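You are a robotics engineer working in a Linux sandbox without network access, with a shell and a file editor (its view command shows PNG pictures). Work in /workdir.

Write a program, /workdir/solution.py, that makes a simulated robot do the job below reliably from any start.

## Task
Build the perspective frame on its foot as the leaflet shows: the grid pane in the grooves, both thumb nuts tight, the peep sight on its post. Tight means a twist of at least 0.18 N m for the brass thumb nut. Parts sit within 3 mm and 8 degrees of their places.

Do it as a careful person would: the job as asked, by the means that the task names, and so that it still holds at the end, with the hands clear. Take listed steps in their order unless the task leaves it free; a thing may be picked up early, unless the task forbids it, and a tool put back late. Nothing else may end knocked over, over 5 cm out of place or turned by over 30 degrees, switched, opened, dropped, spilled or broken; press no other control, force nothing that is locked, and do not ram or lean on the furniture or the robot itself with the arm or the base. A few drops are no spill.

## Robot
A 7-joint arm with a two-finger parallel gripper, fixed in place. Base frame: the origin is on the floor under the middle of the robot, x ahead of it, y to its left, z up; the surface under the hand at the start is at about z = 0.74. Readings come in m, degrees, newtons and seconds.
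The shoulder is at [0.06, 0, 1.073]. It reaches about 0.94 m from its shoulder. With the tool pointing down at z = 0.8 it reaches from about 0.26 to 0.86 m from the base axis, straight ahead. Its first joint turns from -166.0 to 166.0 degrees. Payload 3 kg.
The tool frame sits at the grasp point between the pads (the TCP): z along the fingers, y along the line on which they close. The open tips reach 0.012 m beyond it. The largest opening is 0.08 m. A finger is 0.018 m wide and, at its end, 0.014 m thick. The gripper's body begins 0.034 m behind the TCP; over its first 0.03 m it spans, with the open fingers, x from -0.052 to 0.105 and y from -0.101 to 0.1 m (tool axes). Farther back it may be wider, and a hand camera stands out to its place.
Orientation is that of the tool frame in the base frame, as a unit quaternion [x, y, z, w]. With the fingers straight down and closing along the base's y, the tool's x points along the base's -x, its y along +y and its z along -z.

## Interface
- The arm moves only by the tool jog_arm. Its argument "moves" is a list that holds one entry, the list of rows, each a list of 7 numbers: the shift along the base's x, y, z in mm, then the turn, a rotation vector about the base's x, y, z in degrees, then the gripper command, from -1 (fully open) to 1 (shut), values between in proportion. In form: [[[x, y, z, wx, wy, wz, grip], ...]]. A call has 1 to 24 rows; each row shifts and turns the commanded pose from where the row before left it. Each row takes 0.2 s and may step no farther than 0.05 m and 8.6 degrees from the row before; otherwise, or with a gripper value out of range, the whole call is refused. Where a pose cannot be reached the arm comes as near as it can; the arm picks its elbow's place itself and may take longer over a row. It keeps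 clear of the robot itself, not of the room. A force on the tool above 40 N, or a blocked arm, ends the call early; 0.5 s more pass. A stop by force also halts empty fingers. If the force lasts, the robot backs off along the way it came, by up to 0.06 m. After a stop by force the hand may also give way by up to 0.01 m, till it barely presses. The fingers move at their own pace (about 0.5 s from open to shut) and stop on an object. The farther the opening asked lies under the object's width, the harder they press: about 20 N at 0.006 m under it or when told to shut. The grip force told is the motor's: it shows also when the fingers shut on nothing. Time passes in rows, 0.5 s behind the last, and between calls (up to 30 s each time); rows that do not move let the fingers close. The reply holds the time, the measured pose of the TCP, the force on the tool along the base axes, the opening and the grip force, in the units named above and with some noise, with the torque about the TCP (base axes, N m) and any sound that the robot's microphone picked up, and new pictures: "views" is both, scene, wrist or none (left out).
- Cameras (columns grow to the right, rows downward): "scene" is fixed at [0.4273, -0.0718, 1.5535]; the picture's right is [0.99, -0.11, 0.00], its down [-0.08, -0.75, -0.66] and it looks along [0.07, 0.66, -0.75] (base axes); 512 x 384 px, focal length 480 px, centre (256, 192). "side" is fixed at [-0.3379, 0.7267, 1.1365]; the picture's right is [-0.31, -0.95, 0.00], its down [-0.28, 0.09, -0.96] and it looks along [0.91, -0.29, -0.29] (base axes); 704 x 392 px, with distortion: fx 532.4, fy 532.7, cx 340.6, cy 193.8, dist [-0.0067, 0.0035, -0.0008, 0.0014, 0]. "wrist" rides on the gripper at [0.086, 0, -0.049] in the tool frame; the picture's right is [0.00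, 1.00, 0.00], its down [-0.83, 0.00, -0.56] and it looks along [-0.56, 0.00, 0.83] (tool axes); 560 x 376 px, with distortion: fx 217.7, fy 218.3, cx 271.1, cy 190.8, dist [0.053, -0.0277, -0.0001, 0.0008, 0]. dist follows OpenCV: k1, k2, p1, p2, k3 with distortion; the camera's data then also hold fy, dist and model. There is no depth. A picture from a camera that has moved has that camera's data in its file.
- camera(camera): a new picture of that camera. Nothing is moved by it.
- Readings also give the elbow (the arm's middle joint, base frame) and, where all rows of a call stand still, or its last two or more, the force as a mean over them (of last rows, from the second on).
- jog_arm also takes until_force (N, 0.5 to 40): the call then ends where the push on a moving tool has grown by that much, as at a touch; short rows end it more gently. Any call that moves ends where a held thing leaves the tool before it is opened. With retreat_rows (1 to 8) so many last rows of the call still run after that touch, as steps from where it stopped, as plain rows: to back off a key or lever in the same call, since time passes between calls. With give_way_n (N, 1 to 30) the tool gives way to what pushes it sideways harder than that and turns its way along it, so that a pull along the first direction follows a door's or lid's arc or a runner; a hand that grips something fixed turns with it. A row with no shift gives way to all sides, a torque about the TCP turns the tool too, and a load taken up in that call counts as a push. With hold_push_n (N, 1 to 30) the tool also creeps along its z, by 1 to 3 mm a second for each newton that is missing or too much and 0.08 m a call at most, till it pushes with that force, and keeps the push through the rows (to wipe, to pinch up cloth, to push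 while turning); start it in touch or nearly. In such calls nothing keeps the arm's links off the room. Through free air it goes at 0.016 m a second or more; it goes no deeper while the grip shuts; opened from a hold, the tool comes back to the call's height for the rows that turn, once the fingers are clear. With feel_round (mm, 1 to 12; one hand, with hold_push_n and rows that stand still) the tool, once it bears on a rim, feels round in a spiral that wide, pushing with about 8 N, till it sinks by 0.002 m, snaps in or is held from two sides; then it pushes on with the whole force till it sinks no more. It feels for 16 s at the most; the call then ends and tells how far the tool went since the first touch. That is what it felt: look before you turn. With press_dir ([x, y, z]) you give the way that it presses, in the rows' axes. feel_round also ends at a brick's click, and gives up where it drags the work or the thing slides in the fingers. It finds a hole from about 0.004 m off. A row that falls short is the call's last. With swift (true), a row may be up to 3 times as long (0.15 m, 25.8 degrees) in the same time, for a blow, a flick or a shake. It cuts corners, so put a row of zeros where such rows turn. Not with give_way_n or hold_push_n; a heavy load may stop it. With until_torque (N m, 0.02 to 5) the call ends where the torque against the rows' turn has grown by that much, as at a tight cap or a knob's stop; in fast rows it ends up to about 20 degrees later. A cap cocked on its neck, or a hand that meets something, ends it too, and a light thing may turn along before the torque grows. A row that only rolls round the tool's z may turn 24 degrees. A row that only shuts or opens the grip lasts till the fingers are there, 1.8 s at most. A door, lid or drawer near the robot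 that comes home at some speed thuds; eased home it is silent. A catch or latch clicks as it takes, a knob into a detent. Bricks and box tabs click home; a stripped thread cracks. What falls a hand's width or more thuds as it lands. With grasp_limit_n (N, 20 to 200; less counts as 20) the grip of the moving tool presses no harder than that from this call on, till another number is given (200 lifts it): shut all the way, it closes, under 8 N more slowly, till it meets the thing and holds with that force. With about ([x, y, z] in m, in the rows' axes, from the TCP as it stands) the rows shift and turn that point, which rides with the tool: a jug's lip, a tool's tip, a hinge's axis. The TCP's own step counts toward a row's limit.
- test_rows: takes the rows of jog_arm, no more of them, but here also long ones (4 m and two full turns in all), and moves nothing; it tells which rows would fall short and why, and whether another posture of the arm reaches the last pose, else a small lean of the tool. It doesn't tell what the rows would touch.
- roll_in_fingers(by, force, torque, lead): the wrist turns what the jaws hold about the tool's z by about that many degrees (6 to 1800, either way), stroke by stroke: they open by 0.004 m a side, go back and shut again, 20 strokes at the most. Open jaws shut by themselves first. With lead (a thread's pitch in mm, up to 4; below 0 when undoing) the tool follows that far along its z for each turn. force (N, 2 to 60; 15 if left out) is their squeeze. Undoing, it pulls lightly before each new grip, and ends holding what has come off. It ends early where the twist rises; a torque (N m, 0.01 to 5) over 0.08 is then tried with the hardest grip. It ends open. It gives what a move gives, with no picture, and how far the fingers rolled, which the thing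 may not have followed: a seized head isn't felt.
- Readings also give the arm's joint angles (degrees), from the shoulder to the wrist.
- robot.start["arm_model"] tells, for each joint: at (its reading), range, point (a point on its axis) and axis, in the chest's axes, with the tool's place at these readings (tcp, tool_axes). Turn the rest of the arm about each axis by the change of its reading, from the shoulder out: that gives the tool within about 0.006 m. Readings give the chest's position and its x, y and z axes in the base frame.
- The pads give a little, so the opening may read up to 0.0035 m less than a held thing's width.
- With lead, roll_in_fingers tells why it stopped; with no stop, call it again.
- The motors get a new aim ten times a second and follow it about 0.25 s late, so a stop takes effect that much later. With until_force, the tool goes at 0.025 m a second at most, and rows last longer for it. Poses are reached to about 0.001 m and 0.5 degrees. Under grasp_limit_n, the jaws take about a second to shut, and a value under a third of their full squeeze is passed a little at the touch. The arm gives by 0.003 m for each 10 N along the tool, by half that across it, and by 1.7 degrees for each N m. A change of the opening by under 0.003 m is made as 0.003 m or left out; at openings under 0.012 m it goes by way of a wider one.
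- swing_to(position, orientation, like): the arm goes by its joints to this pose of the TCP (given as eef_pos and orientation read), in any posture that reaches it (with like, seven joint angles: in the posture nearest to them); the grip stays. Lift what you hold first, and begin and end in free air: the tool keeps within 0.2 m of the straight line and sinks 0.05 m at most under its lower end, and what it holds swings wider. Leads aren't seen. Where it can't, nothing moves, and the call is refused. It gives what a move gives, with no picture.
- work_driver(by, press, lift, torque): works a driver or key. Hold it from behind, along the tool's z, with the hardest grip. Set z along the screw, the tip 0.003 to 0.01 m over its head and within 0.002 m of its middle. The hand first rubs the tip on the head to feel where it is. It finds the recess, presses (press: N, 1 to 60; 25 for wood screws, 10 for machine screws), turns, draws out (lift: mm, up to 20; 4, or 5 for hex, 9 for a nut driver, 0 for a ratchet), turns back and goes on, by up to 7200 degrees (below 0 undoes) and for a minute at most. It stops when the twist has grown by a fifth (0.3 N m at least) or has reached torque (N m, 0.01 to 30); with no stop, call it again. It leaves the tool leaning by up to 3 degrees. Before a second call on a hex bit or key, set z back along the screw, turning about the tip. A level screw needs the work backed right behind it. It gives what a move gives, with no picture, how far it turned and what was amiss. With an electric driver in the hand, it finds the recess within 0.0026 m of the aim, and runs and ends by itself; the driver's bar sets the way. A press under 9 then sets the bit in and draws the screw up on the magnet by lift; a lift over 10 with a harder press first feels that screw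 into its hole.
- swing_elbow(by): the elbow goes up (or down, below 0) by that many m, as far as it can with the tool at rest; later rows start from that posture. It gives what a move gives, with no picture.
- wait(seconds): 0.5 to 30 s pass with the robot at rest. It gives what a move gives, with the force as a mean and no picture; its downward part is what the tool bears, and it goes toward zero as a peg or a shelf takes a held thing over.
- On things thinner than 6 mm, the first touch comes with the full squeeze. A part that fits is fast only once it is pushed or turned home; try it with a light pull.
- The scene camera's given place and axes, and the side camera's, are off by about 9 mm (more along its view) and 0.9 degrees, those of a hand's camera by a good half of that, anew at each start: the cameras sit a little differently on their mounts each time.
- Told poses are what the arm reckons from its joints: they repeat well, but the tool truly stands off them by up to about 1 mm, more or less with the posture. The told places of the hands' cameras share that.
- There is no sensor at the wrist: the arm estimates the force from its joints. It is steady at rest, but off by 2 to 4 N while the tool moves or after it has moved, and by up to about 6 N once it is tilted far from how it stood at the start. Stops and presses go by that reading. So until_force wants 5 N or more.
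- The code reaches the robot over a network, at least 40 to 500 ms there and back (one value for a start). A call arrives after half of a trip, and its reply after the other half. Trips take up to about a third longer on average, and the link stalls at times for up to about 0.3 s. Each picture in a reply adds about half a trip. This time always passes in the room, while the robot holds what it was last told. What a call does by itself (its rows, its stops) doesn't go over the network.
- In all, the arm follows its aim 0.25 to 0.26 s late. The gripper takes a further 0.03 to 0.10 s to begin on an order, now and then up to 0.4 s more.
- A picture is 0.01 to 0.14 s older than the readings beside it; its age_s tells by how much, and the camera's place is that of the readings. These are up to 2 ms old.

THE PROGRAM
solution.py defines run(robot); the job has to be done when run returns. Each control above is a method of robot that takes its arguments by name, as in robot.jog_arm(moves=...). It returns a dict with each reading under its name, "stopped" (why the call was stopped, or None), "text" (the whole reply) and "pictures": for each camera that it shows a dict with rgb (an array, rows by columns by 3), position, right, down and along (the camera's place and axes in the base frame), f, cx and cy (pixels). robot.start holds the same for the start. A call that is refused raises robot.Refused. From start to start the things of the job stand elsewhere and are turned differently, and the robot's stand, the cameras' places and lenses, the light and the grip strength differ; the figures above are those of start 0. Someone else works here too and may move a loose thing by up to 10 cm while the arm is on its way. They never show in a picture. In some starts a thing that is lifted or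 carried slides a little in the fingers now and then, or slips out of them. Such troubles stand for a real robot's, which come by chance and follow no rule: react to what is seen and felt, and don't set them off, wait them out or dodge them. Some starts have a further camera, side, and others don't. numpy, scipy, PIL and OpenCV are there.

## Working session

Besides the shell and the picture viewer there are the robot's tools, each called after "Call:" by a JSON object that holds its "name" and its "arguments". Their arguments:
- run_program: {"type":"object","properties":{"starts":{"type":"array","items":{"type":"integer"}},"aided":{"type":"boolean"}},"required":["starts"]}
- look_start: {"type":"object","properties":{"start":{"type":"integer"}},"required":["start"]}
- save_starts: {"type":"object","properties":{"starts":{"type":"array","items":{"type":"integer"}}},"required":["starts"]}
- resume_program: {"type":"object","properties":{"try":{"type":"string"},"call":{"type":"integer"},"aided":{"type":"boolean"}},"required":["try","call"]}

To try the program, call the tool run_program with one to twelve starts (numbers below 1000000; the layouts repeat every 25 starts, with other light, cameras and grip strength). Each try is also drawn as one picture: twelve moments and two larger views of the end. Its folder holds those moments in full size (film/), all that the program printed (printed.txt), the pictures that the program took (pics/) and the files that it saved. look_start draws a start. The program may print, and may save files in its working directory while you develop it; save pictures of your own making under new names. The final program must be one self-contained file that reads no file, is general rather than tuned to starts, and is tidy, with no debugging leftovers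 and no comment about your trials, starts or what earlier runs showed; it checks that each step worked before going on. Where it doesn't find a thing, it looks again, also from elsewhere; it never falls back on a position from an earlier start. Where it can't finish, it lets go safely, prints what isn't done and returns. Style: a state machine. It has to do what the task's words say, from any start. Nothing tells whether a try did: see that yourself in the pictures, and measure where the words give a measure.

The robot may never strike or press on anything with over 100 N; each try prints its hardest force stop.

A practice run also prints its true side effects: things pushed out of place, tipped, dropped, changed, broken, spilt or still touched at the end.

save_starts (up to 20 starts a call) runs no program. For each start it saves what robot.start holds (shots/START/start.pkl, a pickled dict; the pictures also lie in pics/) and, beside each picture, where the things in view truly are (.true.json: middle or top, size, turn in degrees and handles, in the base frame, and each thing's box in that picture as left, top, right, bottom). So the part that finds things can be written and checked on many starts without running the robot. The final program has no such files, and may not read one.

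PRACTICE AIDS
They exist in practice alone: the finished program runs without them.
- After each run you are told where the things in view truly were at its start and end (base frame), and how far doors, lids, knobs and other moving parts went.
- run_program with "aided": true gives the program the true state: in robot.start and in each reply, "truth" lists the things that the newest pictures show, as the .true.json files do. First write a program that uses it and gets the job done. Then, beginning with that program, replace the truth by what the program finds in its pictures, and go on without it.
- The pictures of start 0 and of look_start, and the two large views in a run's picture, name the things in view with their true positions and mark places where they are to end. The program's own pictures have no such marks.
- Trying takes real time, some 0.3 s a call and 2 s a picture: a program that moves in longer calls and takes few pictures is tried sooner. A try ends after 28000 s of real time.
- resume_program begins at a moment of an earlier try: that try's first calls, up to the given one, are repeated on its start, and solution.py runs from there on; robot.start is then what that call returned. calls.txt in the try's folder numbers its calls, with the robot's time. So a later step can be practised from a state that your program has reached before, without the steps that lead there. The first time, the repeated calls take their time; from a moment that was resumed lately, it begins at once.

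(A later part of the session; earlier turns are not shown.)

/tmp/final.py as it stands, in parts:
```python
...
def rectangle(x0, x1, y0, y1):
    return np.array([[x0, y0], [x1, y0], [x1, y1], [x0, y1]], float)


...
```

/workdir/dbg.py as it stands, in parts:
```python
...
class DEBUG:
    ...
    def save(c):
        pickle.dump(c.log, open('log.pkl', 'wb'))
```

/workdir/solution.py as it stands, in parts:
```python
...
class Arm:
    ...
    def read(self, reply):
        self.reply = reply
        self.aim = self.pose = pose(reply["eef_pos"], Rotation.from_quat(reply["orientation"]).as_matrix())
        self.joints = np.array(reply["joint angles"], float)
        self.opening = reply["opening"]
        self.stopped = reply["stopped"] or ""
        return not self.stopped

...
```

```bash
cd /workdir && cat src/f_job.py | sed -n '421,900p'
```

```text
        fallen = kind is PANE and not on_course and abs(part.place[2, 2]) < 0.998
        picking = None if fallen else planner.picking(part.place, not on_course and kind is not PANE)
        if picking is None:
            if kind is PANE:
                return self.pinch
            part.merit = 0.0
            raise Setback(f"there is no way to grasp the {kind.name}")
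        _, number, tool, opening = picking
        effort = picking[0]  # DEBUG
        grasp, square, width = inverse(part.place) @ tool, grasps_of(kind).poses[number], grasps_of(kind).widths[number]
        DEBUG.say('  picking %.1f' % effort, DEBUG.where(tool), 'grasp', grasp[:3, 3] * 1000, width, opening, 'on course' * bool(on_course))  # DEBUG
        back = pose(withdrawal(tool) * APPROACH)
        self.travel(back @ tool, opening)
        if not self.refit(self.look()):
            return self.find
        tool = part.place @ grasp
        self.expect(arm.move(pose(withdrawal(tool) * 25 * MM) @ tool))
        self.expect(arm.move(tool, until_force=10))
        arm.grip(0)
        DEBUG.say('  opening %.1f' % (arm.opening * 1000))  # DEBUG
        askew = abs(offset(square, grasp)[3])
        if not max(1.5 * MM, width - 4 * MM) < arm.opening < width + 4 * MM + askew * 20 * MM:
            self.let_go(opening)
            raise Setback(f"the fingers missed the {kind.name}")
        self.hold = self.grasp = nudge(grasp if on_course else square, offset(tool, arm.pose) * [1, 0, 1, 0, 1, 0])
        self.doubt = HOLD_DOUBT + [0, 0, 0, askew, 0, 0]
        self.width = min(arm.opening, width + 0.5 * MM) if askew > 0.1 else arm.opening
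        self.faults, self.release = 0, opening
        self.origin, part.place, part.confirmed = part.place, None, False
        if on_course:
            self.twin = min(kind.twins, key=lambda twin: apart(kind.shape, bench.foot @ seat.place @ twin, self.origin))
            self.lean = 0.0
            return self.tighten if kind is NUT else self.press
        self.expect(arm.move(shift(z=max(APPROACH, planner.lift(self.origin))) @ arm.aim, until_force=20))
        return self.examine

    def pinch(self):
        """Gets hold of a fallen pane: pinches an edge, and raises it about the far edge until it lies square in the fingers."""
        arm, part, planner = self.arm, self.part, self.planner(self.part)
        pinching = planner.pinching(part.place)
        if pinching is None:
            return self.drag
        way, hold, opening = pinching
        DEBUG.say('  pinching', DEBUG.where(way[0]), 'rise %.0f' % ((way[-1] - way[0])[2, 3] * 1000), 'hold', hold[:3, 3] * 1000, slant(hold), opening)  # DEBUG
        part.misses.append(way[0, :3, 3])
        self.travel(pose(withdrawal(way[0]) * APPROACH) @ way[0], opening)
        picture = self.look()
        fit = Fit([picture], PANE.shape, part.place, spread(0.7, 0.7, 0.3, 0.5), self.bench.things(part))
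        DEBUG.say('  refit %.2f' % fit.support, DEBUG.step(offset(part.place, fit.place)))  # DEBUG
        DEBUG.fit(picture, [(PANE.shape, fit.place)])  # DEBUG
        way = fit.place @ inverse(part.place) @ way
        self.expect(arm.move(pose(withdrawal(way[0]) * 25 * MM) @ way[0]))
        self.expect(arm.move(way[0], until_force=8))
        arm.grip(0)
        DEBUG.say('  opening %.1f' % (arm.opening * 1000))  # DEBUG
        arm.follow(way[1:], until_force=25)
        arm.grip(0)
        self.origin, part.place, part.confirmed = part.place, None, False
        if abs(arm.opening - PANE_SIZE[1] * MM) > 2 * MM:
            self.let_go(opening)
            raise Setback("the fingers missed the grid pane")
        self.hold = self.grasp = hold
        self.width, self.doubt, part.misses = arm.opening, HOLD_DOUBT, []
        self.expect(arm.move(shift(z=max(APPROACH, planner.lift(arm.aim @ inverse(hold)))) @ arm.aim, until_force=20))
        return self.regrip

    def drag(self):
        """Presses the fingertips on a pane that lies flat, and slides it until an edge overhangs."""
        arm, part = self.arm, self.part
        dragging = self.planner(part).dragging(part.place)
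        if dragging is None:
            part.merit = 0.0
            raise Setback("there is no way to grasp the grid pane")
        tool, slide = dragging
        DEBUG.say('  dragging', DEBUG.where(tool), DEBUG.where(slide @ tool))  # DEBUG
        self.travel(shift(z=APPROACH) @ tool, 20 * MM)
        self.expect(arm.move(shift(z=8 * MM) @ tool, until_force=8))
        arm.move(shift(z=-6 * MM) @ tool, 2 * MM, until_force=6)
        arm.move(slide @ arm.aim, 4 * MM, hold_push_n=8)
        self.expect(arm.move(shift(z=APPROACH) @ arm.pose))
        part.place = slide @ part.place
        return self.find

    def refit(self, picture):
        """Brings the part's place up to date with a picture from just above it. False if it seems to be gone."""
        part, kind, things = self.part, self.part.kind, self.bench.things(self.part)
        flat = angle_between(kind.levelled(part.place)[:3, 2], part.place[:3, 2]) < 1.5
        guess = kind.levelled(part.place) if flat else part.place
        fit = Fit([picture] + part.pictures, kind.shape, guess, spread(1, 0.5, 0.02 if flat else 1, 2), things, (3, 2, 1.5, 1.5))
        doubt = spread(0.7, 0.3, 0.02 if flat else 0.5, 1)
        close = Fit([picture], kind.close_up, fit.place, doubt, things, (5, 4, 3, 2, 1.5, 1.5))
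        DEBUG.say('  refit %.2f %.2f' % (fit.support, close.support), DEBUG.step(offset(part.place, fit.place)), DEBUG.step(offset(fit.place, close.place)))  # DEBUG
        DEBUG.fit(picture, [(kind.shape, close.place)])  # DEBUG
        part.place = close.place if close.support > 0.5 else fit.place
        return close.support > 0.35 or part.confirmed

    def examine(self):
        """Sees how the part is held. If that is unclear, or has done no good, the part is to be grasped anew."""
        if self.part.kind is PANE:
            holds = [twin @ self.grasp for twin in PANE.twins]
            self.hold = self.grasp = min(holds, key=lambda hold: np.abs(hold - PANE_HOLD).sum())
            self.doubt = HOLD_DOUBT
            return self.regrip if self.faults else self.carry
        if self.part.kind is not SIGHT:
            self.measure_hold(self.look(), self.faults > 0)
        return self.park if self.faults >= FAULTS else self.carry

    def carry(self):
        """Takes the held part to just over its seat, or to a parking place if it can't be seated like this."""
        seating = self.planner(self.part).seating(self.hold, self.width, self.arm.joints)
        if seating is None:
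            return self.regrip if self.part.kind is PANE else self.park
        self.twin, self.lean, self.release = seating
        DEBUG.say('  seating', self.lean, self.release, DEBUG.where(self.aim(0)))  # DEBUG
        try:
            self.travel(self.aim(self.seat.depth + HOVER))
        except NoWay:
            self.part.steepest = max(35, slant(self.aim(0)) - 8)
            raise
        picture = self.look()
        steady = self.measure_hold(picture)
        self.measure_foot(picture)
        if not steady:
            return self.park if self.faults >= FAULTS else self.carry
        if self.part.kind is PANE:
            return self.regrip if self.pane_has_slid() else self.slot
        return self.insert

    def park(self):
        """Sets the part down where it can be grasped in a better way."""
        parking = self.planner(self.part).parking(self.hold, self.width)
        _, place, tool, opening = parking or (0, self.origin, self.origin @ self.hold, self.width + 7 * MM)
        DEBUG.say('  parking', parking is not None, DEBUG.where(tool), DEBUG.where(place, self.part.kind))  # DEBUG
        self.set_down(tool, opening)
        self.part.place = place
        return self.find

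    def regrip(self):
        """Stands the pane on its edge and slides the loosened fingers to its middle, where the camera looks down one end."""
        arm = self.arm
        self.count_pick()
        place = self.planner(self.part).standing(self.hold)
        if place is None:
            raise Setback("there is no place to stand the grid pane")
        DEBUG.say('  standing', DEBUG.where(place), DEBUG.where(place @ self.hold))  # DEBUG
        self.travel(shift(z=30 * MM) @ place @ self.hold)
        if arm.move(shift(z=10 * MM) @ place @ self.hold, until_force=9):
            arm.move(shift(z=-20 * MM) @ place @ self.hold, 2 * MM, until_force=6)
        self.check_hold()
        arm.grip(LOOSE_GRIP)
        arrived = arm.move(place @ PANE_HOLD, 12 * MM)
        arm.grip(0)
        self.hold = nudge(PANE_HOLD, offset(place @ PANE_HOLD, arm.pose) * [1, 0, 1, 0, 1, 0])
        self.width, self.doubt, self.faults = PANE_SIZE[1] * MM, HOLD_DOUBT * [1, 1, 1, 1, 0.1, 1], 0
        self.expect(arrived)
        picture = self.look()
        along = pane_shift(picture, picture.tool @ inverse(self.hold))
        DEBUG.say('  along %.2f' % (along * 1000))  # DEBUG
        self.hold = self.grasp = shift(x=-along) @ self.hold
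        DEBUG.fit(picture, [(PANE.shape, picture.tool @ inverse(self.hold))])  # DEBUG
        self.expect(arm.move(shift(z=30 * MM) @ arm.aim))
        return self.carry

    def insert(self):
        self.expect(self.arm.move(self.aim(self.seat.depth + 5 * MM), until_force=10))
        DEBUG.err(self, 'over')  # DEBUG
        return self.tighten if self.part.kind is NUT else self.press

    def press(self):
        """Works the part down its course until it is home.

        A bar would cock in the fingers if one end caught under a rod's thin tip, so it is always worked past there.
        """
        seat, remedies = self.seat, [self.wiggle, self.wiggle, self.feel]
        shoulder = seat.depth - ROD_TIP
        if seat.guide and self.height() > shoulder + 3 * MM and self.lower(shoulder + 1.5 * MM):
            self.wiggle(self.height() - shoulder + 2 * MM)
            self.wiggle(2 * MM)
        self.lower()
        fruitless, lowest = 0, self.height()
        while self.height() > SEATED:
            cocked = seat.guide and not self.measure_hold(self.look(), True)
            if cocked or fruitless == len(remedies):
                self.faults += FAULTS // 2
                raise Setback(f"{seat.name} does not go in")
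            remedies[fruitless]()
            self.lower()
            fruitless += 1
            if self.height() < lowest - 6 * MM:
                fruitless, lowest = 0, self.height()
        self.let_go(self.release)
        return self.inspect

    def slot(self):
        """Feeds the pane into one groove and then the other, each corner shaking across its groove as it sinks."""
        arm, seat = self.arm, self.seat
        end = math.copysign(1, self.hold[0, 3] + 20 * MM)

        def tipped(height, inward, raised, aside=0.0, askew=0.0):
            corner = spot(end * PANE_SIZE[0] / 2, 0, 0, 90 - end * 90)
            tip = corner @ spot(-inward, aside, 0, askew) @ turn(Y, raised) @ inverse(corner)
            return self.aim(seat.depth + height * MM) @ inverse(self.hold) @ tip @ self.hold

        def shaking(rows):
            return zip(np.linspace(0, 1, rows), np.sin(np.linspace(0, rows * np.pi / 3, rows)))

        self.faults += 1
        self.expect(arm.move(tipped(4, 3, 2.5)))
        DEBUG.err(self, 'over')  # DEBUG
        self.expect(arm.follow([tipped(1.5 - 5.5 * part, 3, 2.5, 1.6 * side) for part, side in shaking(24)]))
        DEBUG.err(self, 'first')  # DEBUG
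        self.expect(arm.move(tipped(-4, -1.4, 2.5), 1.5 * MM))
        DEBUG.err(self, 'pushed')  # DEBUG
        self.expect(arm.follow([tipped(-4, -1.4, 2 - 2 * part, 0, 0.8 * side) for part, side in shaking(48)]))
        DEBUG.err(self, 'second')  # DEBUG
        arm.follow([self.aim(seat.depth - sunk * MM) for sunk in range(5, 16)], until_force=7 + 1.5 * self.lean)
        DEBUG.err(self, 'entered')  # DEBUG
        top = np.inf
        while 8 * MM < self.height() < min(top - 3 * MM, seat.depth - seat.entry) and self.astray()[0] < 2.5 * MM:
            top = self.height()
            self.lower()
        if self.height() > 8 * MM:
            raise Setback("the grid pane does not go into its grooves")
        self.let_go(self.release)
        return self.inspect

    def tighten(self):
        """Sets the nut on its rod and turns it until it bears on the rail and the twist has risen.

        Once the nut is on its thread, the fingers take it as deep as they can without sweeping over the rail.
        """
        arm = self.arm
        self.lower()
        height = self.height()
        self.hold = pose(NUT_GRIP * Z, self.hold[:3, :3])
        seated, self.hold, twists, slips = self.aim(0)[:3, 3], None, 0, 0
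        for number in range(ROLLS):
            if (number or height < 5 * MM) and np.linalg.norm(seated + height * Z - arm.pose[:3, 3]) > 1 * MM:
                arm.grip(self.release)
                arm.move(pose(seated + height * Z, arm.aim[:3, :3]), until_force=8)
            torque = TWIST if slips < 2 else LEAST_TWIST
            arm.read(self.robot.roll_in_fingers(by=200 if twists else 480, force=15, torque=torque, lead=1))
            DEBUG.say('  rolled', [x[:90] for x in arm.reply["text"].split(chr(10)) if x.startswith(('fingers', 'strokes', 'stopped', 'sound'))], 'off', (DEBUG.B[:3, :3].T @ (arm.pose[:3, 3] - seated) * 1000).round(1), 'op %.1f' % (arm.opening * 1000))  # DEBUG
            twists = twists + 1 if "rose to the torque" in arm.stopped else 0
            slips += "strokes slip" in arm.stopped
            if twists == 2 or arm.opening < self.width - 4 * MM or "no room to roll" in arm.stopped:
                break
            height = max(0, height - arm.reply["fingers rolled"] / 360 * MM)
        self.let_go(self.release)
        if twists < 2:
            raise Setback(f"{self.seat.name} does not get tight")
        return self.inspect

    def inspect(self):
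        """Checks in a picture that the part is in its seat."""
        part, bench = self.part, self.bench
        picture = self.look()
        self.measure_foot(picture)
        place = bench.foot @ self.seat.place @ self.twin
        fit = Fit([picture], part.kind.close_up, place, spread(1, 1, 1, 10 if part.kind is NUT else 2), bench.things())
        DEBUG.say('  inspect %.2f %.0f' % (fit.support, fit.amount), DEBUG.step(offset(place, fit.place)))  # DEBUG
        DEBUG.fit(picture, [(part.kind.shape, fit.place)])  # DEBUG
        part.place = fit.place
        if fit.support < 0.45 or not self.seat.holds(inverse(bench.foot) @ fit.place):
            return self.find
        part.seat = self.seat
        return self.choose

    def recover(self):
        """Backs the hand off. A part that is well into its seat is let go there, not drawn out again."""
        arm, seat = self.arm, self.seat
        on_course = self.hold is not None and self.lean is not None
        if on_course and -ENTRY < self.height() < seat.depth and self.astray().max() < 15 * MM:
            height, pane = self.height(), self.part.kind is PANE
            well_in = height < seat.depth - seat.entry and (self.astray() < [2.5 * MM if pane else 5 * MM, 6 * MM]).all()
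            if well_in and not (pane and self.pane_has_slid()):
                self.part.place = self.bench.foot @ seat.course(height) @ self.twin
                self.let_go(self.release)
                return self.find
            arm.follow([self.aim(step) for step in np.arange(height + 3 * MM, seat.depth + HOVER, 4 * MM)], until_force=15)
        rise = 30 * MM
        if self.hold is not None:
            self.faults += 1
            rise = max(rise, self.planner(self.part).lift(arm.pose @ inverse(self.hold)))
        arm.move(shift(z=rise) @ arm.pose, until_force=15)
        self.check_hold()
        return self.examine if self.hold is not None else self.review if self.part else self.survey

    def finish(self):
        """Sets down what the hand still holds, clears the hand away, and tells what is left undone."""
        arm = self.arm
        for step in (self.recover, self.park):
            with contextlib.suppress(*self.mishaps):
                if self.hold is not None:
                    step()
        with contextlib.suppress(*self.mishaps):
            if self.hold is not None:
                arm.move(shift(z=-0.3) @ arm.pose, until_force=8)
                arm.grip(self.width + 12 * MM)
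            arm.move(shift(z=80 * MM) @ arm.pose, until_force=15)
        undone = [seat.name for seat in self.seats if seat not in [part.seat for part in self.bench.parts]]
        print(f"Stopped because {self.trouble}. Not done: {', '.join(undone)}." if undone else "The frame is built.")


def run(robot):
    import atexit; atexit.register(DEBUG.save)  # DEBUG
    Job(robot).run()
    DEBUG.save()  # DEBUG
```

```bash
cd /workdir && cat src/e_plan.py
```

```text
# --------------------------------------------------------------------------------------
# Planning: which grasp, where to set a part down for a better one, and which way to go
# --------------------------------------------------------------------------------------
HOVER = 15 * MM
APPROACH = 45 * MM
SAG = 25 * MM
SLACKS = (2.2 * MM, 1.2 * MM, 0.3 * MM)
DETOUR = 45
PALM_POINTS = PALM.skin(7 * MM)
FINGER_TIPS = np.array(list(itertools.product((9, -9), (3.5, -3.5, 17.5, -17.5), (12,)))) * MM
PARKING = [(x, y) for x in (-70, 0, 70) for y in (-25, -62)] + [(x, y) for x in (-200, 200) for y in (-100, -30)]
PARKING += [(x, -230) for x in (-150, 0, 150)] + [(-85, -80), (0, -82), (85, -80)]
STANDING = [(0, -128), (0, -142), (0, -35), (0, -190), (0, -230), (120, -230), (-120, -230)]


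@functools.lru_cache(maxsize=None)
def finger_points(opening):
    return finger_shape(opening).skin(2.5 * MM)


class Grasps:
    """Ways to hold a kind of part: tool poses in its axes, jaw widths, and how poor a hold each gives.

    Grasps that differ only by one of the part's twins have the same family, a number among the founders.
    """

    def __init__(self, kind):
        poses, widths = [], []
        asides = (0, 4, -4, 8, -8) if kind.shape.radius < 30 * MM else (0,)
        for axis, width, points in kind.grips:
            pointing = Y if abs(axis[2]) > 0.5 else -Z
            for closing, pitch in itertools.product((axis, -axis), np.arange(0, 360, 7.5)):
                axes = np.c_[np.cross(closing, pointing), closing, pointing] @ turn(Y, pitch)[:3, :3]
                for point, aside, back in itertools.product(points, asides, (0, 3, 6, 9, 12, 14.5, 17)):
                    poses.append(pose((point + axes @ [aside, 0, -back]) * MM, axes))
                    widths.append(width * MM)
        poses, widths = np.array(poses), np.array(widths)

        def met(outline, beyond):
            points = np.stack(np.meshgrid(*outline), -1).reshape(-1, 3) * MM
            reach = (widths[:, None, None] / 2 + beyond * MM) * Y
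            return np.array([kind.shape.holds(carry(poses, points + side * reach)).sum(1) for side in (1, -1)])

        area = 4 * met((np.arange(-8, 9, 2), 0, np.arange(-7, 12, 2)), -0.8).min(0)
        fitting = (area >= 20) & ~met((np.linspace(-10, 10, 7), 0, np.linspace(-8, 13, 7)), 1).any(0)
        middle = carry(inverse(poses), kind.shape.middle[None])[:, 0]
        costs = 2 * (1 - area / area.max()) + 150 / np.maximum(area, 1) + np.linalg.norm(middle, axis=1) / 0.05
        if kind is RAIL:
            ends = carry(inverse(poses @ CAMERA_MOUNT), kind.shape.middle + np.outer([108, -108], X) * MM)
            in_view = (np.abs(ends[..., 1]) < 0.78 * ends[..., 2]) & (np.linalg.norm(ends, axis=2) < 0.11)
            costs += 4 * ~in_view.any(1)
        self.founders = poses[fitting]
        poses = np.vstack([twin @ self.founders for twin in kind.twins])
        distinct = np.unique(np.round(poses.reshape(-1, 16) + 1e-7, 4), axis=0, return_index=True)[1]
        self.poses, self.family = poses[distinct], distinct % len(self.founders)
        self.widths, self.costs = widths[fitting][self.family], costs[fitting][self.family]


grasps_of = functools.lru_cache(maxsize=None)(Grasps)


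@functools.lru_cache(maxsize=None)
def pinches():
    """Ways to pinch an edge of the pane with the jaws askew, and to raise it until they are square to it.

    Returns the tool's and the pane's poses along each way (in the pane's first axes), the jaw widths, and the costs.
    """
    length, thickness, height = PANE_SIZE
    edges = [(spot(x, 0, height, 180) @ POINTING_DOWN, height, (0, 20, -20)) for x in np.linspace(-66, 66, 7)]
    edges += [(spot(end * length / 2, 0, z, 180) @ POINTING_DOWN @ turn(Y, -90 * end), length, (30 * end, 45 * end))
              for end in (1, -1) for z in (94, 76)]
    found = []
    for (edge, across, pitches), askew, bite in itertools.product(edges, range(-70, 71, 5), (21, 15, 11, 8, 5)):
        raised, slope = np.linspace(0, askew, 7), math.cos(math.radians(askew))
        hinged = [edge @ shift(z=across * MM) @ turn(X, angle) @ shift(z=-across * MM) for angle in raised]
        gapes = bite * np.tan(np.radians(askew - raised))
        for pitch in pitches:
            corner = 9 * abs(math.sin(math.radians(pitch)))
            if bite - corner > 4 and bite / slope < 27:
                tip = 12 * math.cos(math.radians(pitch)) + corner
                tools = [frame @ turn(X, askew - angle) @ spot(0, gape / 2, bite - tip) @ turn(Y, pitch)
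                         for frame, angle, gape in zip(hinged, raised, gapes)]
                found.append((tools, hinged @ inverse(edge), (abs(gapes[0]) + thickness / slope) * MM,
                              60 / (bite - corner) + (askew / 13) ** 2 + abs(pitch) / 10 + abs(edge[0, 3]) / 0.04))
    return [np.array(column) for column in zip(*found)]


def easiest(efforts):
    """The indices of the finite efforts, the smallest first."""
    return np.argsort(efforts)[:np.isfinite(efforts).sum()]


def withdrawal(tool):
    """The way, as near to straight up as may be, by which open fingers leave a part without touching it."""
    return unit(Z - tool[2, 1] * tool[:3, 1])


class Planner:
    """Plans the way of one part to its seat, or of the empty hand, among the other things as they stand now."""

    def __init__(self, linkage, bench, part=None, seat=None):
        self.linkage, self.bench, self.seat = linkage, bench, seat
        self.part, self.kind = part, part and part.kind
        self.relief = Relief(bench.board, bench.things(part))
        self.slack = SLACKS[0]

    def effort(self, tools, lift):
        """How hard it is to bring the tool down to these poses from lift above; infinite if it can't be done."""
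        efforts = np.full(len(tools), np.inf)
        able = np.flatnonzero(slant(tools) < 72)
        able = able[self.relief.gaps(carry(tools[able], PALM.hull)).min(1, initial=1) > 4 * MM]
        if len(able):
            raised = tools[able]
            raised[:, 2, 3] += np.broadcast_to(lift, len(tools))[able]
            (low, low_strain), (high, high_strain) = self.linkage.posture(tools[able]), self.linkage.posture(raised)
            smooth = np.abs(low[:, 6] - high[:, 6]) < 100
            efforts[able] = np.where(smooth, low_strain + high_strain + (slant(raised) / 22) ** 2, np.inf)
        return efforts

    def hand_clear(self, tools, opening):
        return (self.relief.gaps(carry(tools, finger_points(opening)), 1).min() > self.slack
                and self.relief.gaps(carry(tools, PALM_POINTS), 5).min() > 2 * MM + self.slack)

    def open_to(self, tool, place, width, spares=(18, 12, 7)):
        """The opening with which the hand can come to, or leave, the part at this place; None if there is none."""
        way = np.array([pose(withdrawal(tool) * back * MM) @ tool for back in (0, 8, 18, 30, 45)])
        skin = None
        for spare in spares:
            opening = round(width + spare * MM, 3)
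            if self.hand_clear(way[::2], opening):
                if skin is None:
                    skin = carry(inverse(way) @ place, self.kind.skin).reshape(-1, 3)
                    skin = skin[(skin[:, 2] < 15 * MM) & (np.abs(skin[:, 1]) < 0.11)]
                    if PALM.holds(skin, 2 * MM).any():
                        return None
                if not finger_shape(opening).holds(skin, 1.5 * MM).any():
                    return opening
        return None

    def within_reach(self, tool):
        """The pose, drawn towards the shoulder as far as it takes to reach it, and its posture; None if it can't be."""
        inward = unit((self.linkage.shoulder - tool[:3, 3]) * [1, 1, 0])
        tools = np.array([pose(inward * way * MM) @ tool for way in range(0, 151, 10)])
        joints, strain = self.linkage.posture(tools)
        index = np.argmin(strain + np.arange(len(tools)) / 2)
        return (tools[index], joints[index]) if np.isfinite(strain[index]) else None

    def free(self, tools, cloud, berth):
        return self.relief.gaps(carry(tools, cloud), berth).min() > berth * MM / 2

    def route(self, start, joints, goal, opening, load):
        """A way to the goal: straight up, a swing of the joints, straight down. load: points that ride along.

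        Returns the poses before and after the swing and the postures there, or None.
        """
        cloud = np.vstack([PALM_POINTS[::2], finger_points(opening)[::7], load])
        goal_joints, strain = self.linkage.posture(goal)
        if not np.isfinite(strain[0]):
            return None
        rises = (0, 0.03, 0.07, 0.12, 0.18, 0.25)
        ends = [[(end, posture) if rise == 0 else self.within_reach(shift(z=rise) @ end) for rise in rises]
                for end, posture in ((start, joints), (goal, goal_joints[0]))]
        for first, last in sorted(itertools.product(range(len(rises)), repeat=2), key=sum):
            if not ends[0][first] or not ends[1][last]:
                continue
            (top, top_joints), (over, over_joints) = ends[0][first], ends[1][last]
            if max(abs(top_joints[6] - joints[6]), abs(over_joints[6] - goal_joints[0, 6])) > 100:
                continue
            swing = self.linkage.forward(np.linspace(top_joints, over_joints, 25))[0]
            legs = [np.linspace(low, high, 12)[2:] for low, high in ((start, top), (goal, over))]
            sagging = self.relief.gaps(carry(swing, load), 16).min(initial=SAG) < SAG
            if not sagging and self.free(swing, cloud, 16) and all(self.free(leg, cloud, 2) for leg in legs):
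                return top, over, top_joints, over_joints
        return None

    def viewpoints(self, point, count, seen_from=()):
        """Tool poses from which the camera has a clear view of the point, from sides as different as may be."""
        tools = np.array([pose(point) @ turn(Z, heading) @ turn(Y, pitch) @ POINTING_DOWN @ shift(z=-distance * MM)
                          for heading in range(0, 360, 20) for pitch in (15, -5, -22) for distance in (100, 150)])
        eyes = (tools @ CAMERA_MOUNT)[:, :3, 3]
        rays = point + np.linspace(0.15, 1, 30)[:, None, None] * (eyes - point)
        costs = self.effort(tools, 0) + np.linalg.norm(eyes - point, axis=1) / 0.05 + 8 * (self.relief.gaps(rays, 5).min(0) < 0)
        hand = np.vstack([PALM_POINTS[::2], finger_points(FULL_OPENING)[::9]])
        costs[self.relief.gaps(carry(tools, hand), 16).min(1) < HOVER] = np.inf
        directions, used, chosen = unit(eyes - point), [unit(eye - point) for eye in seen_from], []
        for _ in range(count):
            total = costs + sum(12 * ramp(directions @ direction, 0.5, 1) for direction in used)
            if np.isfinite(total.min()):
                chosen.append(tools[total.argmin()])
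                used.append(directions[total.argmin()])
        return chosen

    def lift(self, place):
        """How far the part has to rise from this place to be free of its holder."""
        return HOVER - min(0, self.relief.gaps(carry(place, self.kind.skin), 3).min())

    def seatings(self, holds):
        """For each hold: the effort of seating the part, by twin and lean, and the tool poses down in the seat."""
        seat = self.seat
        options = list(itertools.product(self.kind.twins, self.leans))
        efforts, tools = [], []
        for twin, lean in options:
            tools.append(self.bench.foot @ seat.course(0, lean) @ twin @ holds)
            effort = np.full(len(holds), 0.7 * lean ** 2 if self.kind in (SILL, RAIL) else 2.5 * lean)
            if self.kind is NUT:
                effort[(np.linalg.norm(holds[:, :2, 3], axis=1) > 1.5 * MM) | (slant(holds) > 4)] = np.inf
            effort[slant(tools[-1]) > self.part.steepest] = np.inf
            able = np.isfinite(effort)
            effort[able] += self.effort(tools[-1][able], seat.depth + HOVER)
            bottom = carry(inverse(twin @ holds), np.zeros((1, 3)))[:, 0]
            view = np.abs(np.sum(unit(bottom - CAMERA_MOUNT[:3, 3]) * tools[-1][:, 2, :3], 1))
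            efforts.append(effort + 4 * ramp(view, 0.93, 0.99) * (self.kind in (STILE, POST)))
        return options, np.array(efforts), np.array(tools)

    def leans(self):
        """The leans to try: none if the seat is in easy reach, or if the hand can lean without the part."""
        seat = self.seat
        over = self.bench.foot @ seat.course(seat.depth + HOVER) @ shift(z=seat.guide) @ POINTING_DOWN
        easy = self.linkage.posture(over)[1][0] < 2
        return (0,) if easy or not (seat.guide or self.kind is NUT) else np.arange(0, 6.1 if self.kind is SILL else 11, 1.5)

    def seating(self, hold, width, joints=None):
        """The easiest way, from these joint angles, to seat a part held like this: (twin, lean, opening), or None."""
        options, efforts, tools = self.seatings(hold[None])
        if joints is not None:
            efforts[:, 0] += np.abs(self.linkage.posture(tools[:, 0])[0][:, 6] - joints[6]) / 120
        for index in easiest(efforts[:, 0]):
            tool = tools[index, 0]
            opening = self.hand_clear(tool, round(width, 3)) and self.open_to(tool, tool @ inverse(hold), width, (10, 7, 15))
            if opening:
                return (*options[index], opening)
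        return None

    def seating_efforts(self):
        """The least effort of seating the part with each of its grasps, not counting close shaves."""
        grasps = grasps_of(self.kind)
        return self.seatings(grasps.founders)[1].min(0)[grasps.family]

    def pickings(self, place, further, rolls):
        """Ways to pick the part up at this place, easiest first: (effort, grasp number, tool pose, opening).

        further is what each grasp will cost afterwards. The jaws may stand askew to the part by the rolls.
        """
        grasps = grasps_of(self.kind)
        useful = np.flatnonzero(np.isfinite(further))
        rolls = [0, *rolls, *np.negative(rolls)]
        tools = np.vstack([place @ grasps.poses[useful] @ turn(X, roll) for roll in rolls])
        efforts = np.ravel([(grasps.costs + further)[useful] + abs(roll) for roll in rolls])
        closed = np.tile(grasps.widths[useful], len(rolls))[:, None, None] / 2 * np.sign(FINGER_TIPS) * Y
        efforts[self.relief.gaps(carry(tools, FINGER_TIPS + closed)).min(1) < self.slack] = np.inf
        able = np.isfinite(efforts)
        efforts[able] += self.effort(tools[able], max(APPROACH, self.lift(place)))
        order = (index for index in easiest(efforts) if further[useful[index % len(useful)]] < np.inf)
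        for index in itertools.islice(order, 900):
            number = useful[index % len(useful)]
            opening = self.open_to(tools[index], place, grasps.widths[number])
            if opening:
                yield efforts[index], number, tools[index], opening

    def direct_picking(self, place):
        """The easiest picking from which the part can go straight to its seat, or None."""
        grasps, efforts = grasps_of(self.kind), self.seating_efforts
        for picking in self.pickings(place, efforts, (4, 8, 13, 17, 21) if self.kind is PANE else (4, 8, 13)):
            number = picking[1]
            if self.seating(grasps.poses[number], grasps.widths[number]):
                return picking
            efforts[grasps.family == grasps.family[number]] = np.inf
        return None

    def parking_places(self):
        """Steady poses of the part on free, level patches."""
        places = np.array([self.bench.board @ spot(x, y, 0, heading) @ rest @ pose(-self.kind.shape.middle)
                           for x, y in PARKING for heading in range(0, 360, 30) for rest in self.kind.rests])
        places = self.relief.settle(places, self.kind.skin)
        points = carry(places, self.kind.skin)
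        floor = points[..., 2].min(1, keepdims=True)
        level = np.abs(points[..., 2] - self.relief.gaps(points, 10) - floor).max(1) < 1 * MM
        level &= np.mean(np.abs(points[..., 2] - self.relief.gaps(points) - floor) < 1 * MM, 1) > 0.9
        beside_mortise = np.linalg.norm(carry(inverse(self.bench.foot), points)[..., :2] - [0, MORTISE_Y * MM], axis=2).min(1)
        return places[level & ((beside_mortise > 15 * MM) | (self.kind in (SILL, RAIL)))]

    def detour(self, places):
        """What it costs to go on from places that are not the last stop: more, the further from upright they are."""
        upright = np.max([(places @ twin)[..., 2, 2] for twin in self.kind.twins], 0)
        return DETOUR * (2 - upright)

    def promise(self):
        """Roughly what it costs to take the part to its seat from each parking place."""
        grasps, places = grasps_of(self.kind), self.parking_places
        costs = self.seating_efforts + grasps.costs
        best = easiest(costs)
        best = best[::1 + len(best) // 150]
        tools = (places[:, None] @ grasps.poses[best]).reshape(-1, 4, 4)
        efforts = self.effort(tools, HOVER)
        efforts[self.relief.gaps(carry(tools, finger_shape(0.04).hull)).min(1) < 1 * MM] = np.inf
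        direct = (efforts.reshape(len(places), -1) + costs[best]).min(1, initial=np.inf)
        return np.where(direct < DETOUR, direct, self.detour(places))

    def parkings(self, hold, width):
        """Ways to set down a part that is held like this, easiest first: (effort, place number, tool pose, opening).

        A part that will topple onto its place may be let go leaning, and then a little above it.
        """
        places, hull = self.parking_places, self.kind.shape.hull
        if self.kind is NUT:
            hold = turn(Z, -math.degrees(math.atan2(hold[1, 1], hold[0, 1]))) @ hold
        axes = places[:, :3, 0] if self.kind in (SILL, RAIL) else unit(places[:, :3, :3] @ hold[:3, 1] * [1, 1, 0])
        centres = stack(carry(places, self.kind.shape.middle[None])[:, 0], 0 * axes)
        tips = np.arange(-80, 81, 5)[:, None]
        poses = np.array([centres @ stack(0 * axes, axes * np.radians(tip)) @ inverse(centres) @ places for tip in tips])
        halves = np.split(np.diff(-carry(poses, hull)[..., 2].min(-1), axis=0) * np.sign(tips[1:] - 1), 2)
        limits = [5 * np.cumprod(half > 0, 0).sum(0) + 0.1 for half in (halves[0][::-1], halves[1])]
        squat, share = np.minimum(*limits) > 40, np.abs(tips) / np.where(tips < 0, *limits)
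        tip, number = np.nonzero(share < np.where(squat, 0.82, 0.3))
        tools = self.relief.settle(poses[tip, number], hull) @ hold
        drops = np.max([np.zeros(len(tools)), 7 * MM - self.relief.gaps(carry(tools, PALM.hull), 5).min(1),
                        2.5 * MM - self.relief.gaps(carry(tools, finger_shape(round(width + 7 * MM, 3)).hull), 2).min(1)], 0)
        tools[:, 2, 3] += drops
        efforts = np.where(drops <= np.where(squat[number], 25, 1) * MM, drops / MM, np.inf)
        efforts += self.promise[number] + 10 * share[tip, number] ** 2
        able = np.isfinite(efforts)
        efforts[able] += self.effort(tools[able], APPROACH)
        for index in easiest(efforts)[:60]:
            opening = self.open_to(tools[index], tools[index] @ inverse(hold), width, (12, 7))
            if opening:
                yield efforts[index], number[index], tools[index], opening

    def parking(self, hold, width):
        """The easiest way to set the part down where it can be taken on from: (effort, place, tool pose, opening)."""
        for _ in range(8):
            effort, number, tool, opening = next(self.parkings(hold, width), (None,) * 4)
            if effort is None:
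                break
            place = self.parking_places[number]
            if self.promise[number] >= DETOUR or self.direct_picking(place):
                return effort, place, tool, opening
            self.promise[number] = self.detour(place)
        return None

    def standing(self, hold):
        """The easiest place to stand the pane on its edge while the hand goes from this hold to the middle, or None."""
        places = np.array([self.bench.board @ spot(x, y, 0, heading) for x, y in STANDING for heading in (0, 180)])
        places = self.relief.settle(places, PANE.skin)
        edge = carry(places, np.outer(np.linspace(-100, 100, 50), X) * MM)
        level = np.maximum(np.abs(self.relief.gaps(edge, 8)), np.abs(self.relief.gaps(edge))).max(1) < 1 * MM
        efforts = self.effort(places @ hold, APPROACH) + self.effort(places @ PANE_HOLD, APPROACH)
        for index in easiest(efforts + np.linspace(0, 3, len(places))):
            if level[index] and self.hand_clear(between(places[index] @ hold, places[index] @ PANE_HOLD, 0.02), 0.02):
                return places[index]
        return None

    def sinks(self, places):
        """How much deeper the part would be in other things at any of these places than it is at the first."""
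        gaps = self.relief.gaps(carry(places, self.kind.skin[::3])).min(1)
        return min(0, gaps[0]) - gaps.min()

    def pinching(self, place):
        """The easiest way to get hold of a fallen pane: (tool poses along the way, hold at its end, opening), or None."""
        tools, panes, widths, costs = pinches()
        options = []
        for start in place @ PANE.twins:
            firsts, lasts = start @ tools[:, 0], start @ tools[:, -1]
            tips = carry(firsts, FINGER_TIPS + widths[:, None, None] / 2 * np.sign(FINGER_TIPS) * Y)
            able = np.flatnonzero((self.relief.gaps(tips).min(1) > SLACKS[-1]) & ((lasts - firsts)[:, 2, 3] > -1 * MM))
            efforts = costs[able] + self.effort(firsts[able], APPROACH) + self.effort(lasts[able], APPROACH)
            efforts += sum(15 * ramp(np.linalg.norm(firsts[able, :3, 3] - miss, axis=1), 0.05, 0) for miss in self.part.misses)
            options += [(effort, number, start) for effort, number in zip(efforts, able) if effort < np.inf]
        options.sort(key=operator.itemgetter(0))
        for self.slack, (_, number, start) in itertools.product(SLACKS[1:], options[:500]):
            way, hold = start @ tools[number], inverse(panes[number, -1]) @ tools[number, -1]
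            opening = self.sinks(start @ panes[number]) < 5 * MM and self.open_to(way[0], start, widths[number], (16, 11, 8))
            if opening and self.hand_clear(way[1:], round(widths[number], 3)) and self.standing(hold) is not None:
                return way, hold, opening
        return None

    def dragging(self, place):
        """The shortest slide that makes an edge of a flat pane overhang: (tool pose on the pane, slide), or None."""
        middle = carry(place, PANE.shape.middle)
        tools = np.array([pose(middle + 14 * MM * Z) @ turn(Z, heading) @ turn(Y, pitch) @ POINTING_DOWN
                          for heading in range(0, 360, 15) for pitch in (0, 15, -15)])
        for way, heading in itertools.product((20, 35, 50, 70, 100, 140), range(0, 360, 45)):
            slide = pose((self.bench.board @ turn(Z, heading))[:3, 0] * way * MM)
            goal = self.relief.settle(slide @ PANE.levelled(place), PANE.skin)
            borne = self.relief.gaps(carry(goal, PANE.shape.middle + np.array([X, -X, Z, -Z]) * 15 * MM)).max() < 4 * MM
            if borne and self.sinks(np.linspace(place, slide @ place, 12)) < 3 * MM:
                efforts = self.effort(tools, APPROACH) + self.effort(slide @ tools, APPROACH)
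                tool = next((tool for tool in tools[easiest(efforts)]
                             if self.free(np.linspace(tool, slide @ tool, 8), PALM_POINTS, 8)), None)
                if tool is not None and self.pinching(goal):
                    return tool, slide
        return None

    def indirect_picking(self, place, to_beat):
        """The easiest picking that leads on by way of a parking place, if it takes less effort than to_beat."""
        grasps, best = grasps_of(self.kind), None
        further = np.zeros(len(grasps.poses))
        for effort, number, tool, opening in itertools.islice(self.pickings(place, further, (4, 8, 13, 20, 28)), 30):
            if to_beat <= effort + 12:
                break
            parking = self.parking(grasps.poses[number], grasps.widths[number])
            if parking and effort + parking[0] + 8 < to_beat:
                to_beat = effort + parking[0] + 8
                best = to_beat, number, tool, opening
                DEBUG.via = parking  # DEBUG
            for twin in self.kind.twins:
                further[np.abs(grasps.poses - twin @ grasps.poses[number])[:, :3, :3].max((1, 2)) < 0.24] = np.inf
        return best

    def picking(self, place, may_park):
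        """The easiest picking that leads to the seat, with as much room round the fingers as can be had."""
        for bound, self.slack in itertools.product((2 * DETOUR, np.inf), SLACKS):
            best = self.direct_picking(place)
            if may_park:
                best = self.indirect_picking(place, best[0] if best else bound) or best
            if best:
                return best
        return None
```

```bash
cd /workdir && cat src/d_arm.py | sed -n 90,170p; cat harness3.py; cat build.sh final.sh; grep -n "PANE_HOLD" src/*.py | head -3; grep -n "def pane_shift" -A40 src/c_vision.py; sed -n 120,166p runs/039_start514/calls.txt | tr '\n' ';'
```

```text
            joints[cramped[better]], strain[cramped[better]] = other[better], cost[better]
        return joints, strain


class Arm:
    """Moves the tool. pose is where it stands, aim where it was last told to stand."""

    ROW_SHIFT = 0.045
    ROW_TURN = 8.3
    ROWS = 24

    def __init__(self, robot):
        self.robot = robot
        self.linkage = Linkage(robot.start)
        self.squeeze = -1.0
        self.read(robot.start)

    def read(self, reply):
        self.reply = reply
        self.aim = self.pose = pose(reply["eef_pos"], Rotation.from_quat(reply["orientation"]).as_matrix())
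        self.joints = np.array(reply["joint angles"], float)
        self.force = np.array(reply["ft_force"], float)  # DEBUG
        self.torque = np.array(reply["ft_torque"], float)  # DEBUG
        self.opening = reply["opening"]
        self.stopped = reply["stopped"] or ""
        DEBUG.reply(self)  # DEBUG
        return not self.stopped

    def follow(self, way, **options):
        """Runs through these poses, as a rule one to a row. True if nothing stopped it."""
        way = [aim for start, end in zip([self.aim, *way], way) for aim in between(start, end, self.ROW_SHIFT)]
        for first in range(0, len(way), self.ROWS):
            rows, aims = [], [self.aim]
            for goal in way[first:first + self.ROWS]:
                last = aims[-1]
                row = np.r_[(goal - last)[:3, 3] / MM, np.degrees(rotation_vector(goal @ inverse(last)))].round(1)
                rows.append([*row.tolist(), self.squeeze])
                aims.append(pose(last[:3, 3] + row[:3] * MM, cv2.Rodrigues(np.radians(row[3:]))[0] @ last[:3, :3]))
            arrived = self.read(self.robot.jog_arm(moves=[rows], **options))
            if "on the row's line" in self.stopped:
                passed = [aim for start, end in zip(aims, aims[1:]) for aim in between(start, end, 0.2 * MM)]
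                self.aim = min(passed, key=lambda aim: np.linalg.norm((aim - self.pose)[:3, 3]))
            elif arrived:
                self.aim = pose((self.pose if "hold_push_n" in options else aims[-1])[:3, 3], aims[-1][:3, :3])
            if not arrived:
                return False
        return True

    def move(self, goal, pace=ROW_SHIFT, **options):
        return self.follow(between(self.aim, goal, pace), **options)

    def rest(self, rows=1, **options):
        return self.follow([self.aim] * rows, **options)

    def grip(self, opening):
        self.squeeze = float(np.clip(1 - 2 * opening / FULL_OPENING, -1, 1))
        self.rest()

    def swing(self, goal, before, after):
        """Swings from one posture to the other; an arm that cannot do that takes the tool the same way in rows."""
        if np.abs(self.joints - before).max() < 45:
            with contextlib.suppress(self.robot.Refused):
                arrived = self.read(self.robot.swing_to(position=goal[:3, 3].tolist(), like=after.tolist(),
                                                        orientation=Rotation.from_matrix(goal[:3, :3]).as_quat().tolist()))
                self.aim = goal if arrived else self.pose
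                return arrived
        DEBUG.say('  ROWS instead', self.joints.round(), before.round(), after.round())  # DEBUG
        steps = math.ceil(np.abs(after - before).max() / 3) + 2
        return self.follow([*self.linkage.forward(np.linspace(before, after, steps))[0][1:-1], goal])


def between(start, goal, pace):
    """Poses on the straight way to the goal, no further apart than pace or than a row may turn."""
    way, twist = (goal - start)[:3, 3], rotation_vector(goal @ inverse(start))
    count = max(1, math.ceil(max(np.linalg.norm(way) / pace, math.degrees(np.linalg.norm(twist)) / Arm.ROW_TURN) - 1e-6))
    parts = np.arange(1, count + 1)[:, None] / count
    return stack(start[:3, 3] + parts * way, parts * twist) @ pose(rotation=start[:3, :3])


# practice only: lets the pane fall once
_examine = Job.examine
def examine(self):
    nxt = _examine(self)
    if self.part.kind is not PANE or getattr(DEBUG, 'dropped', False): return nxt
    DEBUG.dropped = True
    rng = np.random.default_rng(int(self.robot.start['pictures']['scene']['rgb'][::7, ::7].sum()) + SEED)
    arm = self.arm; u = rng.random()
    if u < 0.35:
        arm.move(shift(z=0.08) @ arm.aim); goal = self.bench.board @ shift(-0.04, -0.01, 0.01) @ inverse(self.bench.board) @ arm.aim
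    elif u < 0.7:
        self.travel(self.bench.board @ spot(rng.uniform(-50, 50), rng.uniform(25, 50), rng.uniform(200, 260), rng.uniform(-8, 8)) @ turn(X, rng.uniform(2, 7)) @ self.hold)
        goal = shift(z=-0.01) @ arm.aim
    else:
        self.travel(self.bench.board @ spot(rng.uniform(-30, 30), rng.uniform(-10, 22), 36 + rng.uniform(25, 50), rng.uniform(-8, 8)) @ turn(X, 7) @ self.hold)
        goal = arm.aim
    arm.squeeze = 0.6; arm.move(goal); arm.rest(3); arm.move(shift(z=0.03) @ arm.aim); arm.grip(0)
    DEBUG.say('DROPPED at', DEBUG.where(arm.pose @ inverse(self.hold), PANE))
    self.check_hold()
    return nxt
Job.examine = examine
SEED = 2
#!/bin/bash
cd /workdir
cat src/a_geometry.py dbg.py src/[b-z]_*.py > solution.py && python -c "import solution"
#!/bin/bash
cd /workdir
cat src/[a-z]_*.py | grep -v '# DEBUG$' > ${1:-solution.py}
python - "${1:-solution.py}" <<'PY'
import sys,ast,re,collections
s=open(sys.argv[1]).read(); assert 'DEBUG' not in s
t=ast.parse(s); exec(compile(s,'f','exec'),{})
words=collections.Counter(re.findall(r'[A-Za-z_]\w*',s))
print('once:',[w for w in words if words[w]==1 and any((isinstance(n,ast.Name) and n.id==w and isinstance(n.ctx,ast.Store)) or (isinstance(n,ast.Attribute) and n.attr==w and isinstance(n.ctx,ast.Store)) or (isinstance(n,(ast.FunctionDef,ast.ClassDef)) and n.name==w) or (isinstance(n,ast.arg) and n.arg==w) for n in ast.walk(t))])
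for f in ast.walk(t):
    if isinstance(f,ast.FunctionDef):
        st={n.id for n in ast.walk(f) if isinstance(n,ast.Name) and isinstance(n.ctx,ast.Store)}|{a.arg for a in f.args.args}
        ld={n.id for n in ast.walk(f) if isinstance(n,ast.Name) and isinstance(n.ctx,ast.Load)}
        if st-ld-{'_','self'}: print('unused in',f.name,st-ld-{'_','self'})
L=s.split('\n'); print(len(L),'lines; longest',max(map(len,L)),'; over 130:',sum(len(x)>130 for x in L), '; over 120:',sum(len(x)>120 for x in L))
PY
src/b_models.py:205:PANE_HOLD = spot(8, 0, 99, 180) @ POINTING_DOWN
src/e_plan.py:352:        efforts = self.effort(places @ hold, APPROACH) + self.effort(places @ PANE_HOLD, APPROACH)
src/e_plan.py:354:            if level[index] and self.hand_clear(between(places[index] @ hold, places[index] @ PANE_HOLD, 0.02), 0.02):
202:def pane_shift(picture, place):
203-    """How far the pane stands along its length from this place, judged by both corners of the end under the camera."""
204-    shifts = np.arange(-25, 25, 0.1)
205-    steepness = np.linalg.norm(cv2.Sobel(picture.tone, -1, 0, 1, scale=0.25), axis=2) / (picture.tone.mean(2) + 20)
206-    merit = -np.abs(shifts) / 100
207-    for level in (0, PANE_SIZE[2]):
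208-        corners = np.stack(np.meshgrid(PANE_SIZE[0] / 2 + shifts, np.linspace(-1, 1, 5), level), -1)[:, :, 0]
209-        pixels, covered = picture.project(carry(place, corners * MM))
210-        contrast = (cv2.remap(steepness, pixels.astype(np.float32), None, cv2.INTER_LINEAR) * covered).mean(0)
211-        merit += np.sqrt(np.minimum(contrast, 0.5))
212-        DEBUG.curves.append(contrast)  # DEBUG
213-    return shifts[merit.argmax()] * MM
214-
215-
216-def grid_squares(picture, faintest):
217-    """The largest patch of grid squares in the picture: their columns and rows, and the sight lines to their middles."""
218-    grey = cv2.resize(np.log(picture.tone.mean(2) + 8), None, fx=2, fy=2)
219-    strokes = cv2.morphologyEx(grey, cv2.MORPH_BLACKHAT, np.ones((9, 9))) > faintest
220-    lens = np.vstack([np.c_[np.diag(picture.focal), picture.centre], Z])
221-    outlines, middles, areas = [], [], []
222-    for contour in cv2.findContours(np.uint8(strokes), cv2.RETR_LIST, cv2.CHAIN_APPROX_SIMPLE)[0]:
223-        hull, moments = cv2.convexHull(contour), cv2.moments(contour)
224-        if cv2.contourArea(contour, True) > max(80, 0.7 * cv2.contourArea(hull)):
225-            points = np.vstack([cv2.approxPolyDP(hull, 0.05 * cv2.arcLength(hull, True), True)[:, 0],
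226-                                np.array([moments["m10"], moments["m01"]]) / moments["m00"]])
227-            sights = cv2.undistortPoints(points[:, None] / 2 - 0.25, lens, picture.bend)[:, 0]
228-            outlines.append(sights[:-1])
229-            middles.append(sights[-1])
230-            areas.append(moments["m00"])
231-    middles, square, best = np.array(middles), centred(0.85, 0.85), (np.zeros((0, 2)),) * 2
232-    for quad, area in (pair for pair in zip(outlines, areas) if len(pair[0]) == 4):
233-        alike = middles[np.abs(np.log(np.divide(areas, area))) < 1]
234-        mapping = np.vstack([np.linalg.lstsq(np.c_[quad, np.ones(4)], square, rcond=None)[0].T, Z])
235-        for reach in (1, 2, 3, 5):
236-            cells = cv2.perspectiveTransform(alike[None], mapping)[0]
237-            near = (np.abs(cells - cells.round()).max(1) < 0.2) & (np.abs(cells.round()).max(1) <= reach)
238-            cells = cells[near].round()
239-            mapping = cv2.findHomography(np.vstack([alike[near], quad]), np.vstack([cells, square]))[0]
240-        distinct = len(np.unique(cells, axis=0)) == len(cells)
241-        if distinct and len(cells) > len(best[0]) and np.all(np.sort(np.ptp(cells, axis=0)) < GRID_SQUARES[::-1]):
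242-            best = cells, alike[near]
120 307.4 s jog_arm;121 308.4 s jog_arm;122 311.2 s swing_to;123 312.2 s jog_arm;124 315.8 s swing_to;125 316.8 s jog_arm;126 319.3 s swing_to;127 320.2 s jog_arm;128 322.4 s swing_to;129 323.4 s jog_arm;130 325.9 s swing_to;131 327.6 s jog_arm;132 330.6 s swing_to;133 331.6 s jog_arm;134 333.9 s swing_to;135 334.9 s jog_arm;136 337.6 s swing_to;137 338.6 s jog_arm;138 354.2 s swing_to;139 355.2 s jog_arm;140 359.3 s swing_to;141 360.2 s jog_arm;142 364.1 s swing_to;143 365.2 s jog_arm;144 366.2 s jog_arm;145 370.0 s jog_arm;146 372.1 s swing_to;147 373.2 s jog_arm;148 374.2 s jog_arm;149 375.4 s jog_arm;150 377.1 s jog_arm;151 382.9 s jog_arm;152 388.4 s jog_arm;153 389.3 s jog_arm;154 391.9 s jog_arm;155 393.9 s jog_arm;156 398.3 s swing_to;157 404.0 s jog_arm;158 405.5 s jog_arm;159 407.4 s jog_arm;160 408.5 s jog_arm;161 409.9 s jog_arm;162 411.1 s jog_arm;163 412.1 s jog_arm;164 413.2 s jog_arm;165 413.8 s jog_arm;166 415.8 s jog_arm;
```

```bash
cd /workdir && for d in runs/039_start*; do python3 - "$d" <<'E'
import sys,os,re
d=sys.argv[1]
calls=[l.split() for l in open(d+'/calls.txt') if l.strip()]
names=[c[3] for c in calls if len(c)>3]
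pics=sorted(int(f[:3]) for f in os.listdir(d+'/pics') if f.endswith('wrist.png'))
runs=[];cur=[pics[0]]
for a,b in zip(pics,pics[1:]):
    if b-a<=3: cur.append(b)
    else: runs.append(cur);cur=[b]
runs.append(cur)
print(d,len(names),'calls',calls[-1][1],'s; wrist pics',len(pics),'; look-rounds:',[(r[0],r[-1],len(r)) for r in runs if len(r)>=6], '|',open(d+'/printed.txt').read().strip()[:40])
E
cmp -s $d/solution.py final_0010.py || echo DIFFERENT; done
```

```text
runs/039_start512 416 calls 1256.2 s; wrist pics 102 ; look-rounds: [(4, 24, 9), (106, 124, 9), (310, 334, 12), (379, 401, 11)] | The frame is built.
runs/039_start513 245 calls 869.6 s; wrist pics 49 ; look-rounds: [(4, 24, 9)] | The frame is built.
runs/039_start514 317 calls 814.3 s; wrist pics 114 ; look-rounds: [(4, 24, 9), (151, 177, 12), (205, 229, 12), (233, 364, 60)] | Stopped because there is no way to grasp
runs/039_start515 219 calls 825.8 s; wrist pics 44 ; look-rounds: [(4, 25, 9)] | The frame is built.
runs/039_start516 257 calls 898.0 s; wrist pics 53 ; look-rounds: [(4, 24, 9), (194, 208, 6)] | The frame is built.
runs/039_start517 293 calls 1044.0 s; wrist pics 59 ; look-rounds: [(4, 25, 9)] | The frame is built.
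runs/039_start518 245 calls 893.9 s; wrist pics 49 ; look-rounds: [(4, 24, 9)] | The frame is built.
runs/039_start519 385 calls 1275.1 s; wrist pics 94 ; look-rounds: [(4, 24, 9), (211, 238, 13), (299, 322, 12), (336, 362, 13)] | The frame is built.
runs/039_start520 243 calls 843.5 s; wrist pics 49 ; look-rounds: [(4, 24, 9)] | The frame is built.
runs/039_start521 279 calls 1031.6 s; wrist pics 54 ; look-rounds: [(4, 24, 9)] | The frame is built.
runs/039_start522 291 calls 976.9 s; wrist pics 61 ; look-rounds: [(4, 24, 9), (176, 201, 12)] | The frame is built.
runs/039_start523 293 calls 1142.8 s; wrist pics 63 ; look-rounds: [(4, 24, 9), (148, 173, 12)] | The frame is built.
```

```bash
cd /workdir && python3 - <<'E'
from PIL import Image, ImageDraw
import os
def sheet(items,out):
    W,H=420,282
    s=Image.new('RGB',(W*4,H*len(items)))
    for r,(st,first) in enumerate(items):
        d=f'runs/039_start{st}/pics'
        pics=sorted(int(f[:3]) for f in os.listdir(d) if f.endswith('wrist.png'))
        i=pics.index(first)
        for c,k in enumerate([pics[i-2],pics[i-1],pics[i+3],pics[i+7]]):
            im=Image.open(f'{d}/{k:03d}_wrist.png').convert('RGB').resize((W,H),Image.LANCZOS)
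            dr=ImageDraw.Draw(im); dr.rectangle((0,0,60,14),fill='white'); dr.text((3,1),f'{st}/{k}',fill=(255,0,0))
            s.paste(im,(c*W,r*H))
    s.save(out)
sheet([(512,106),(512,310),(512,379),(522,176)],'/tmp/recA.png')
sheet([(519,211),(519,299),(519,336),(523,148)],'/tmp/recB.png')
E
```

```text
(no output)
```

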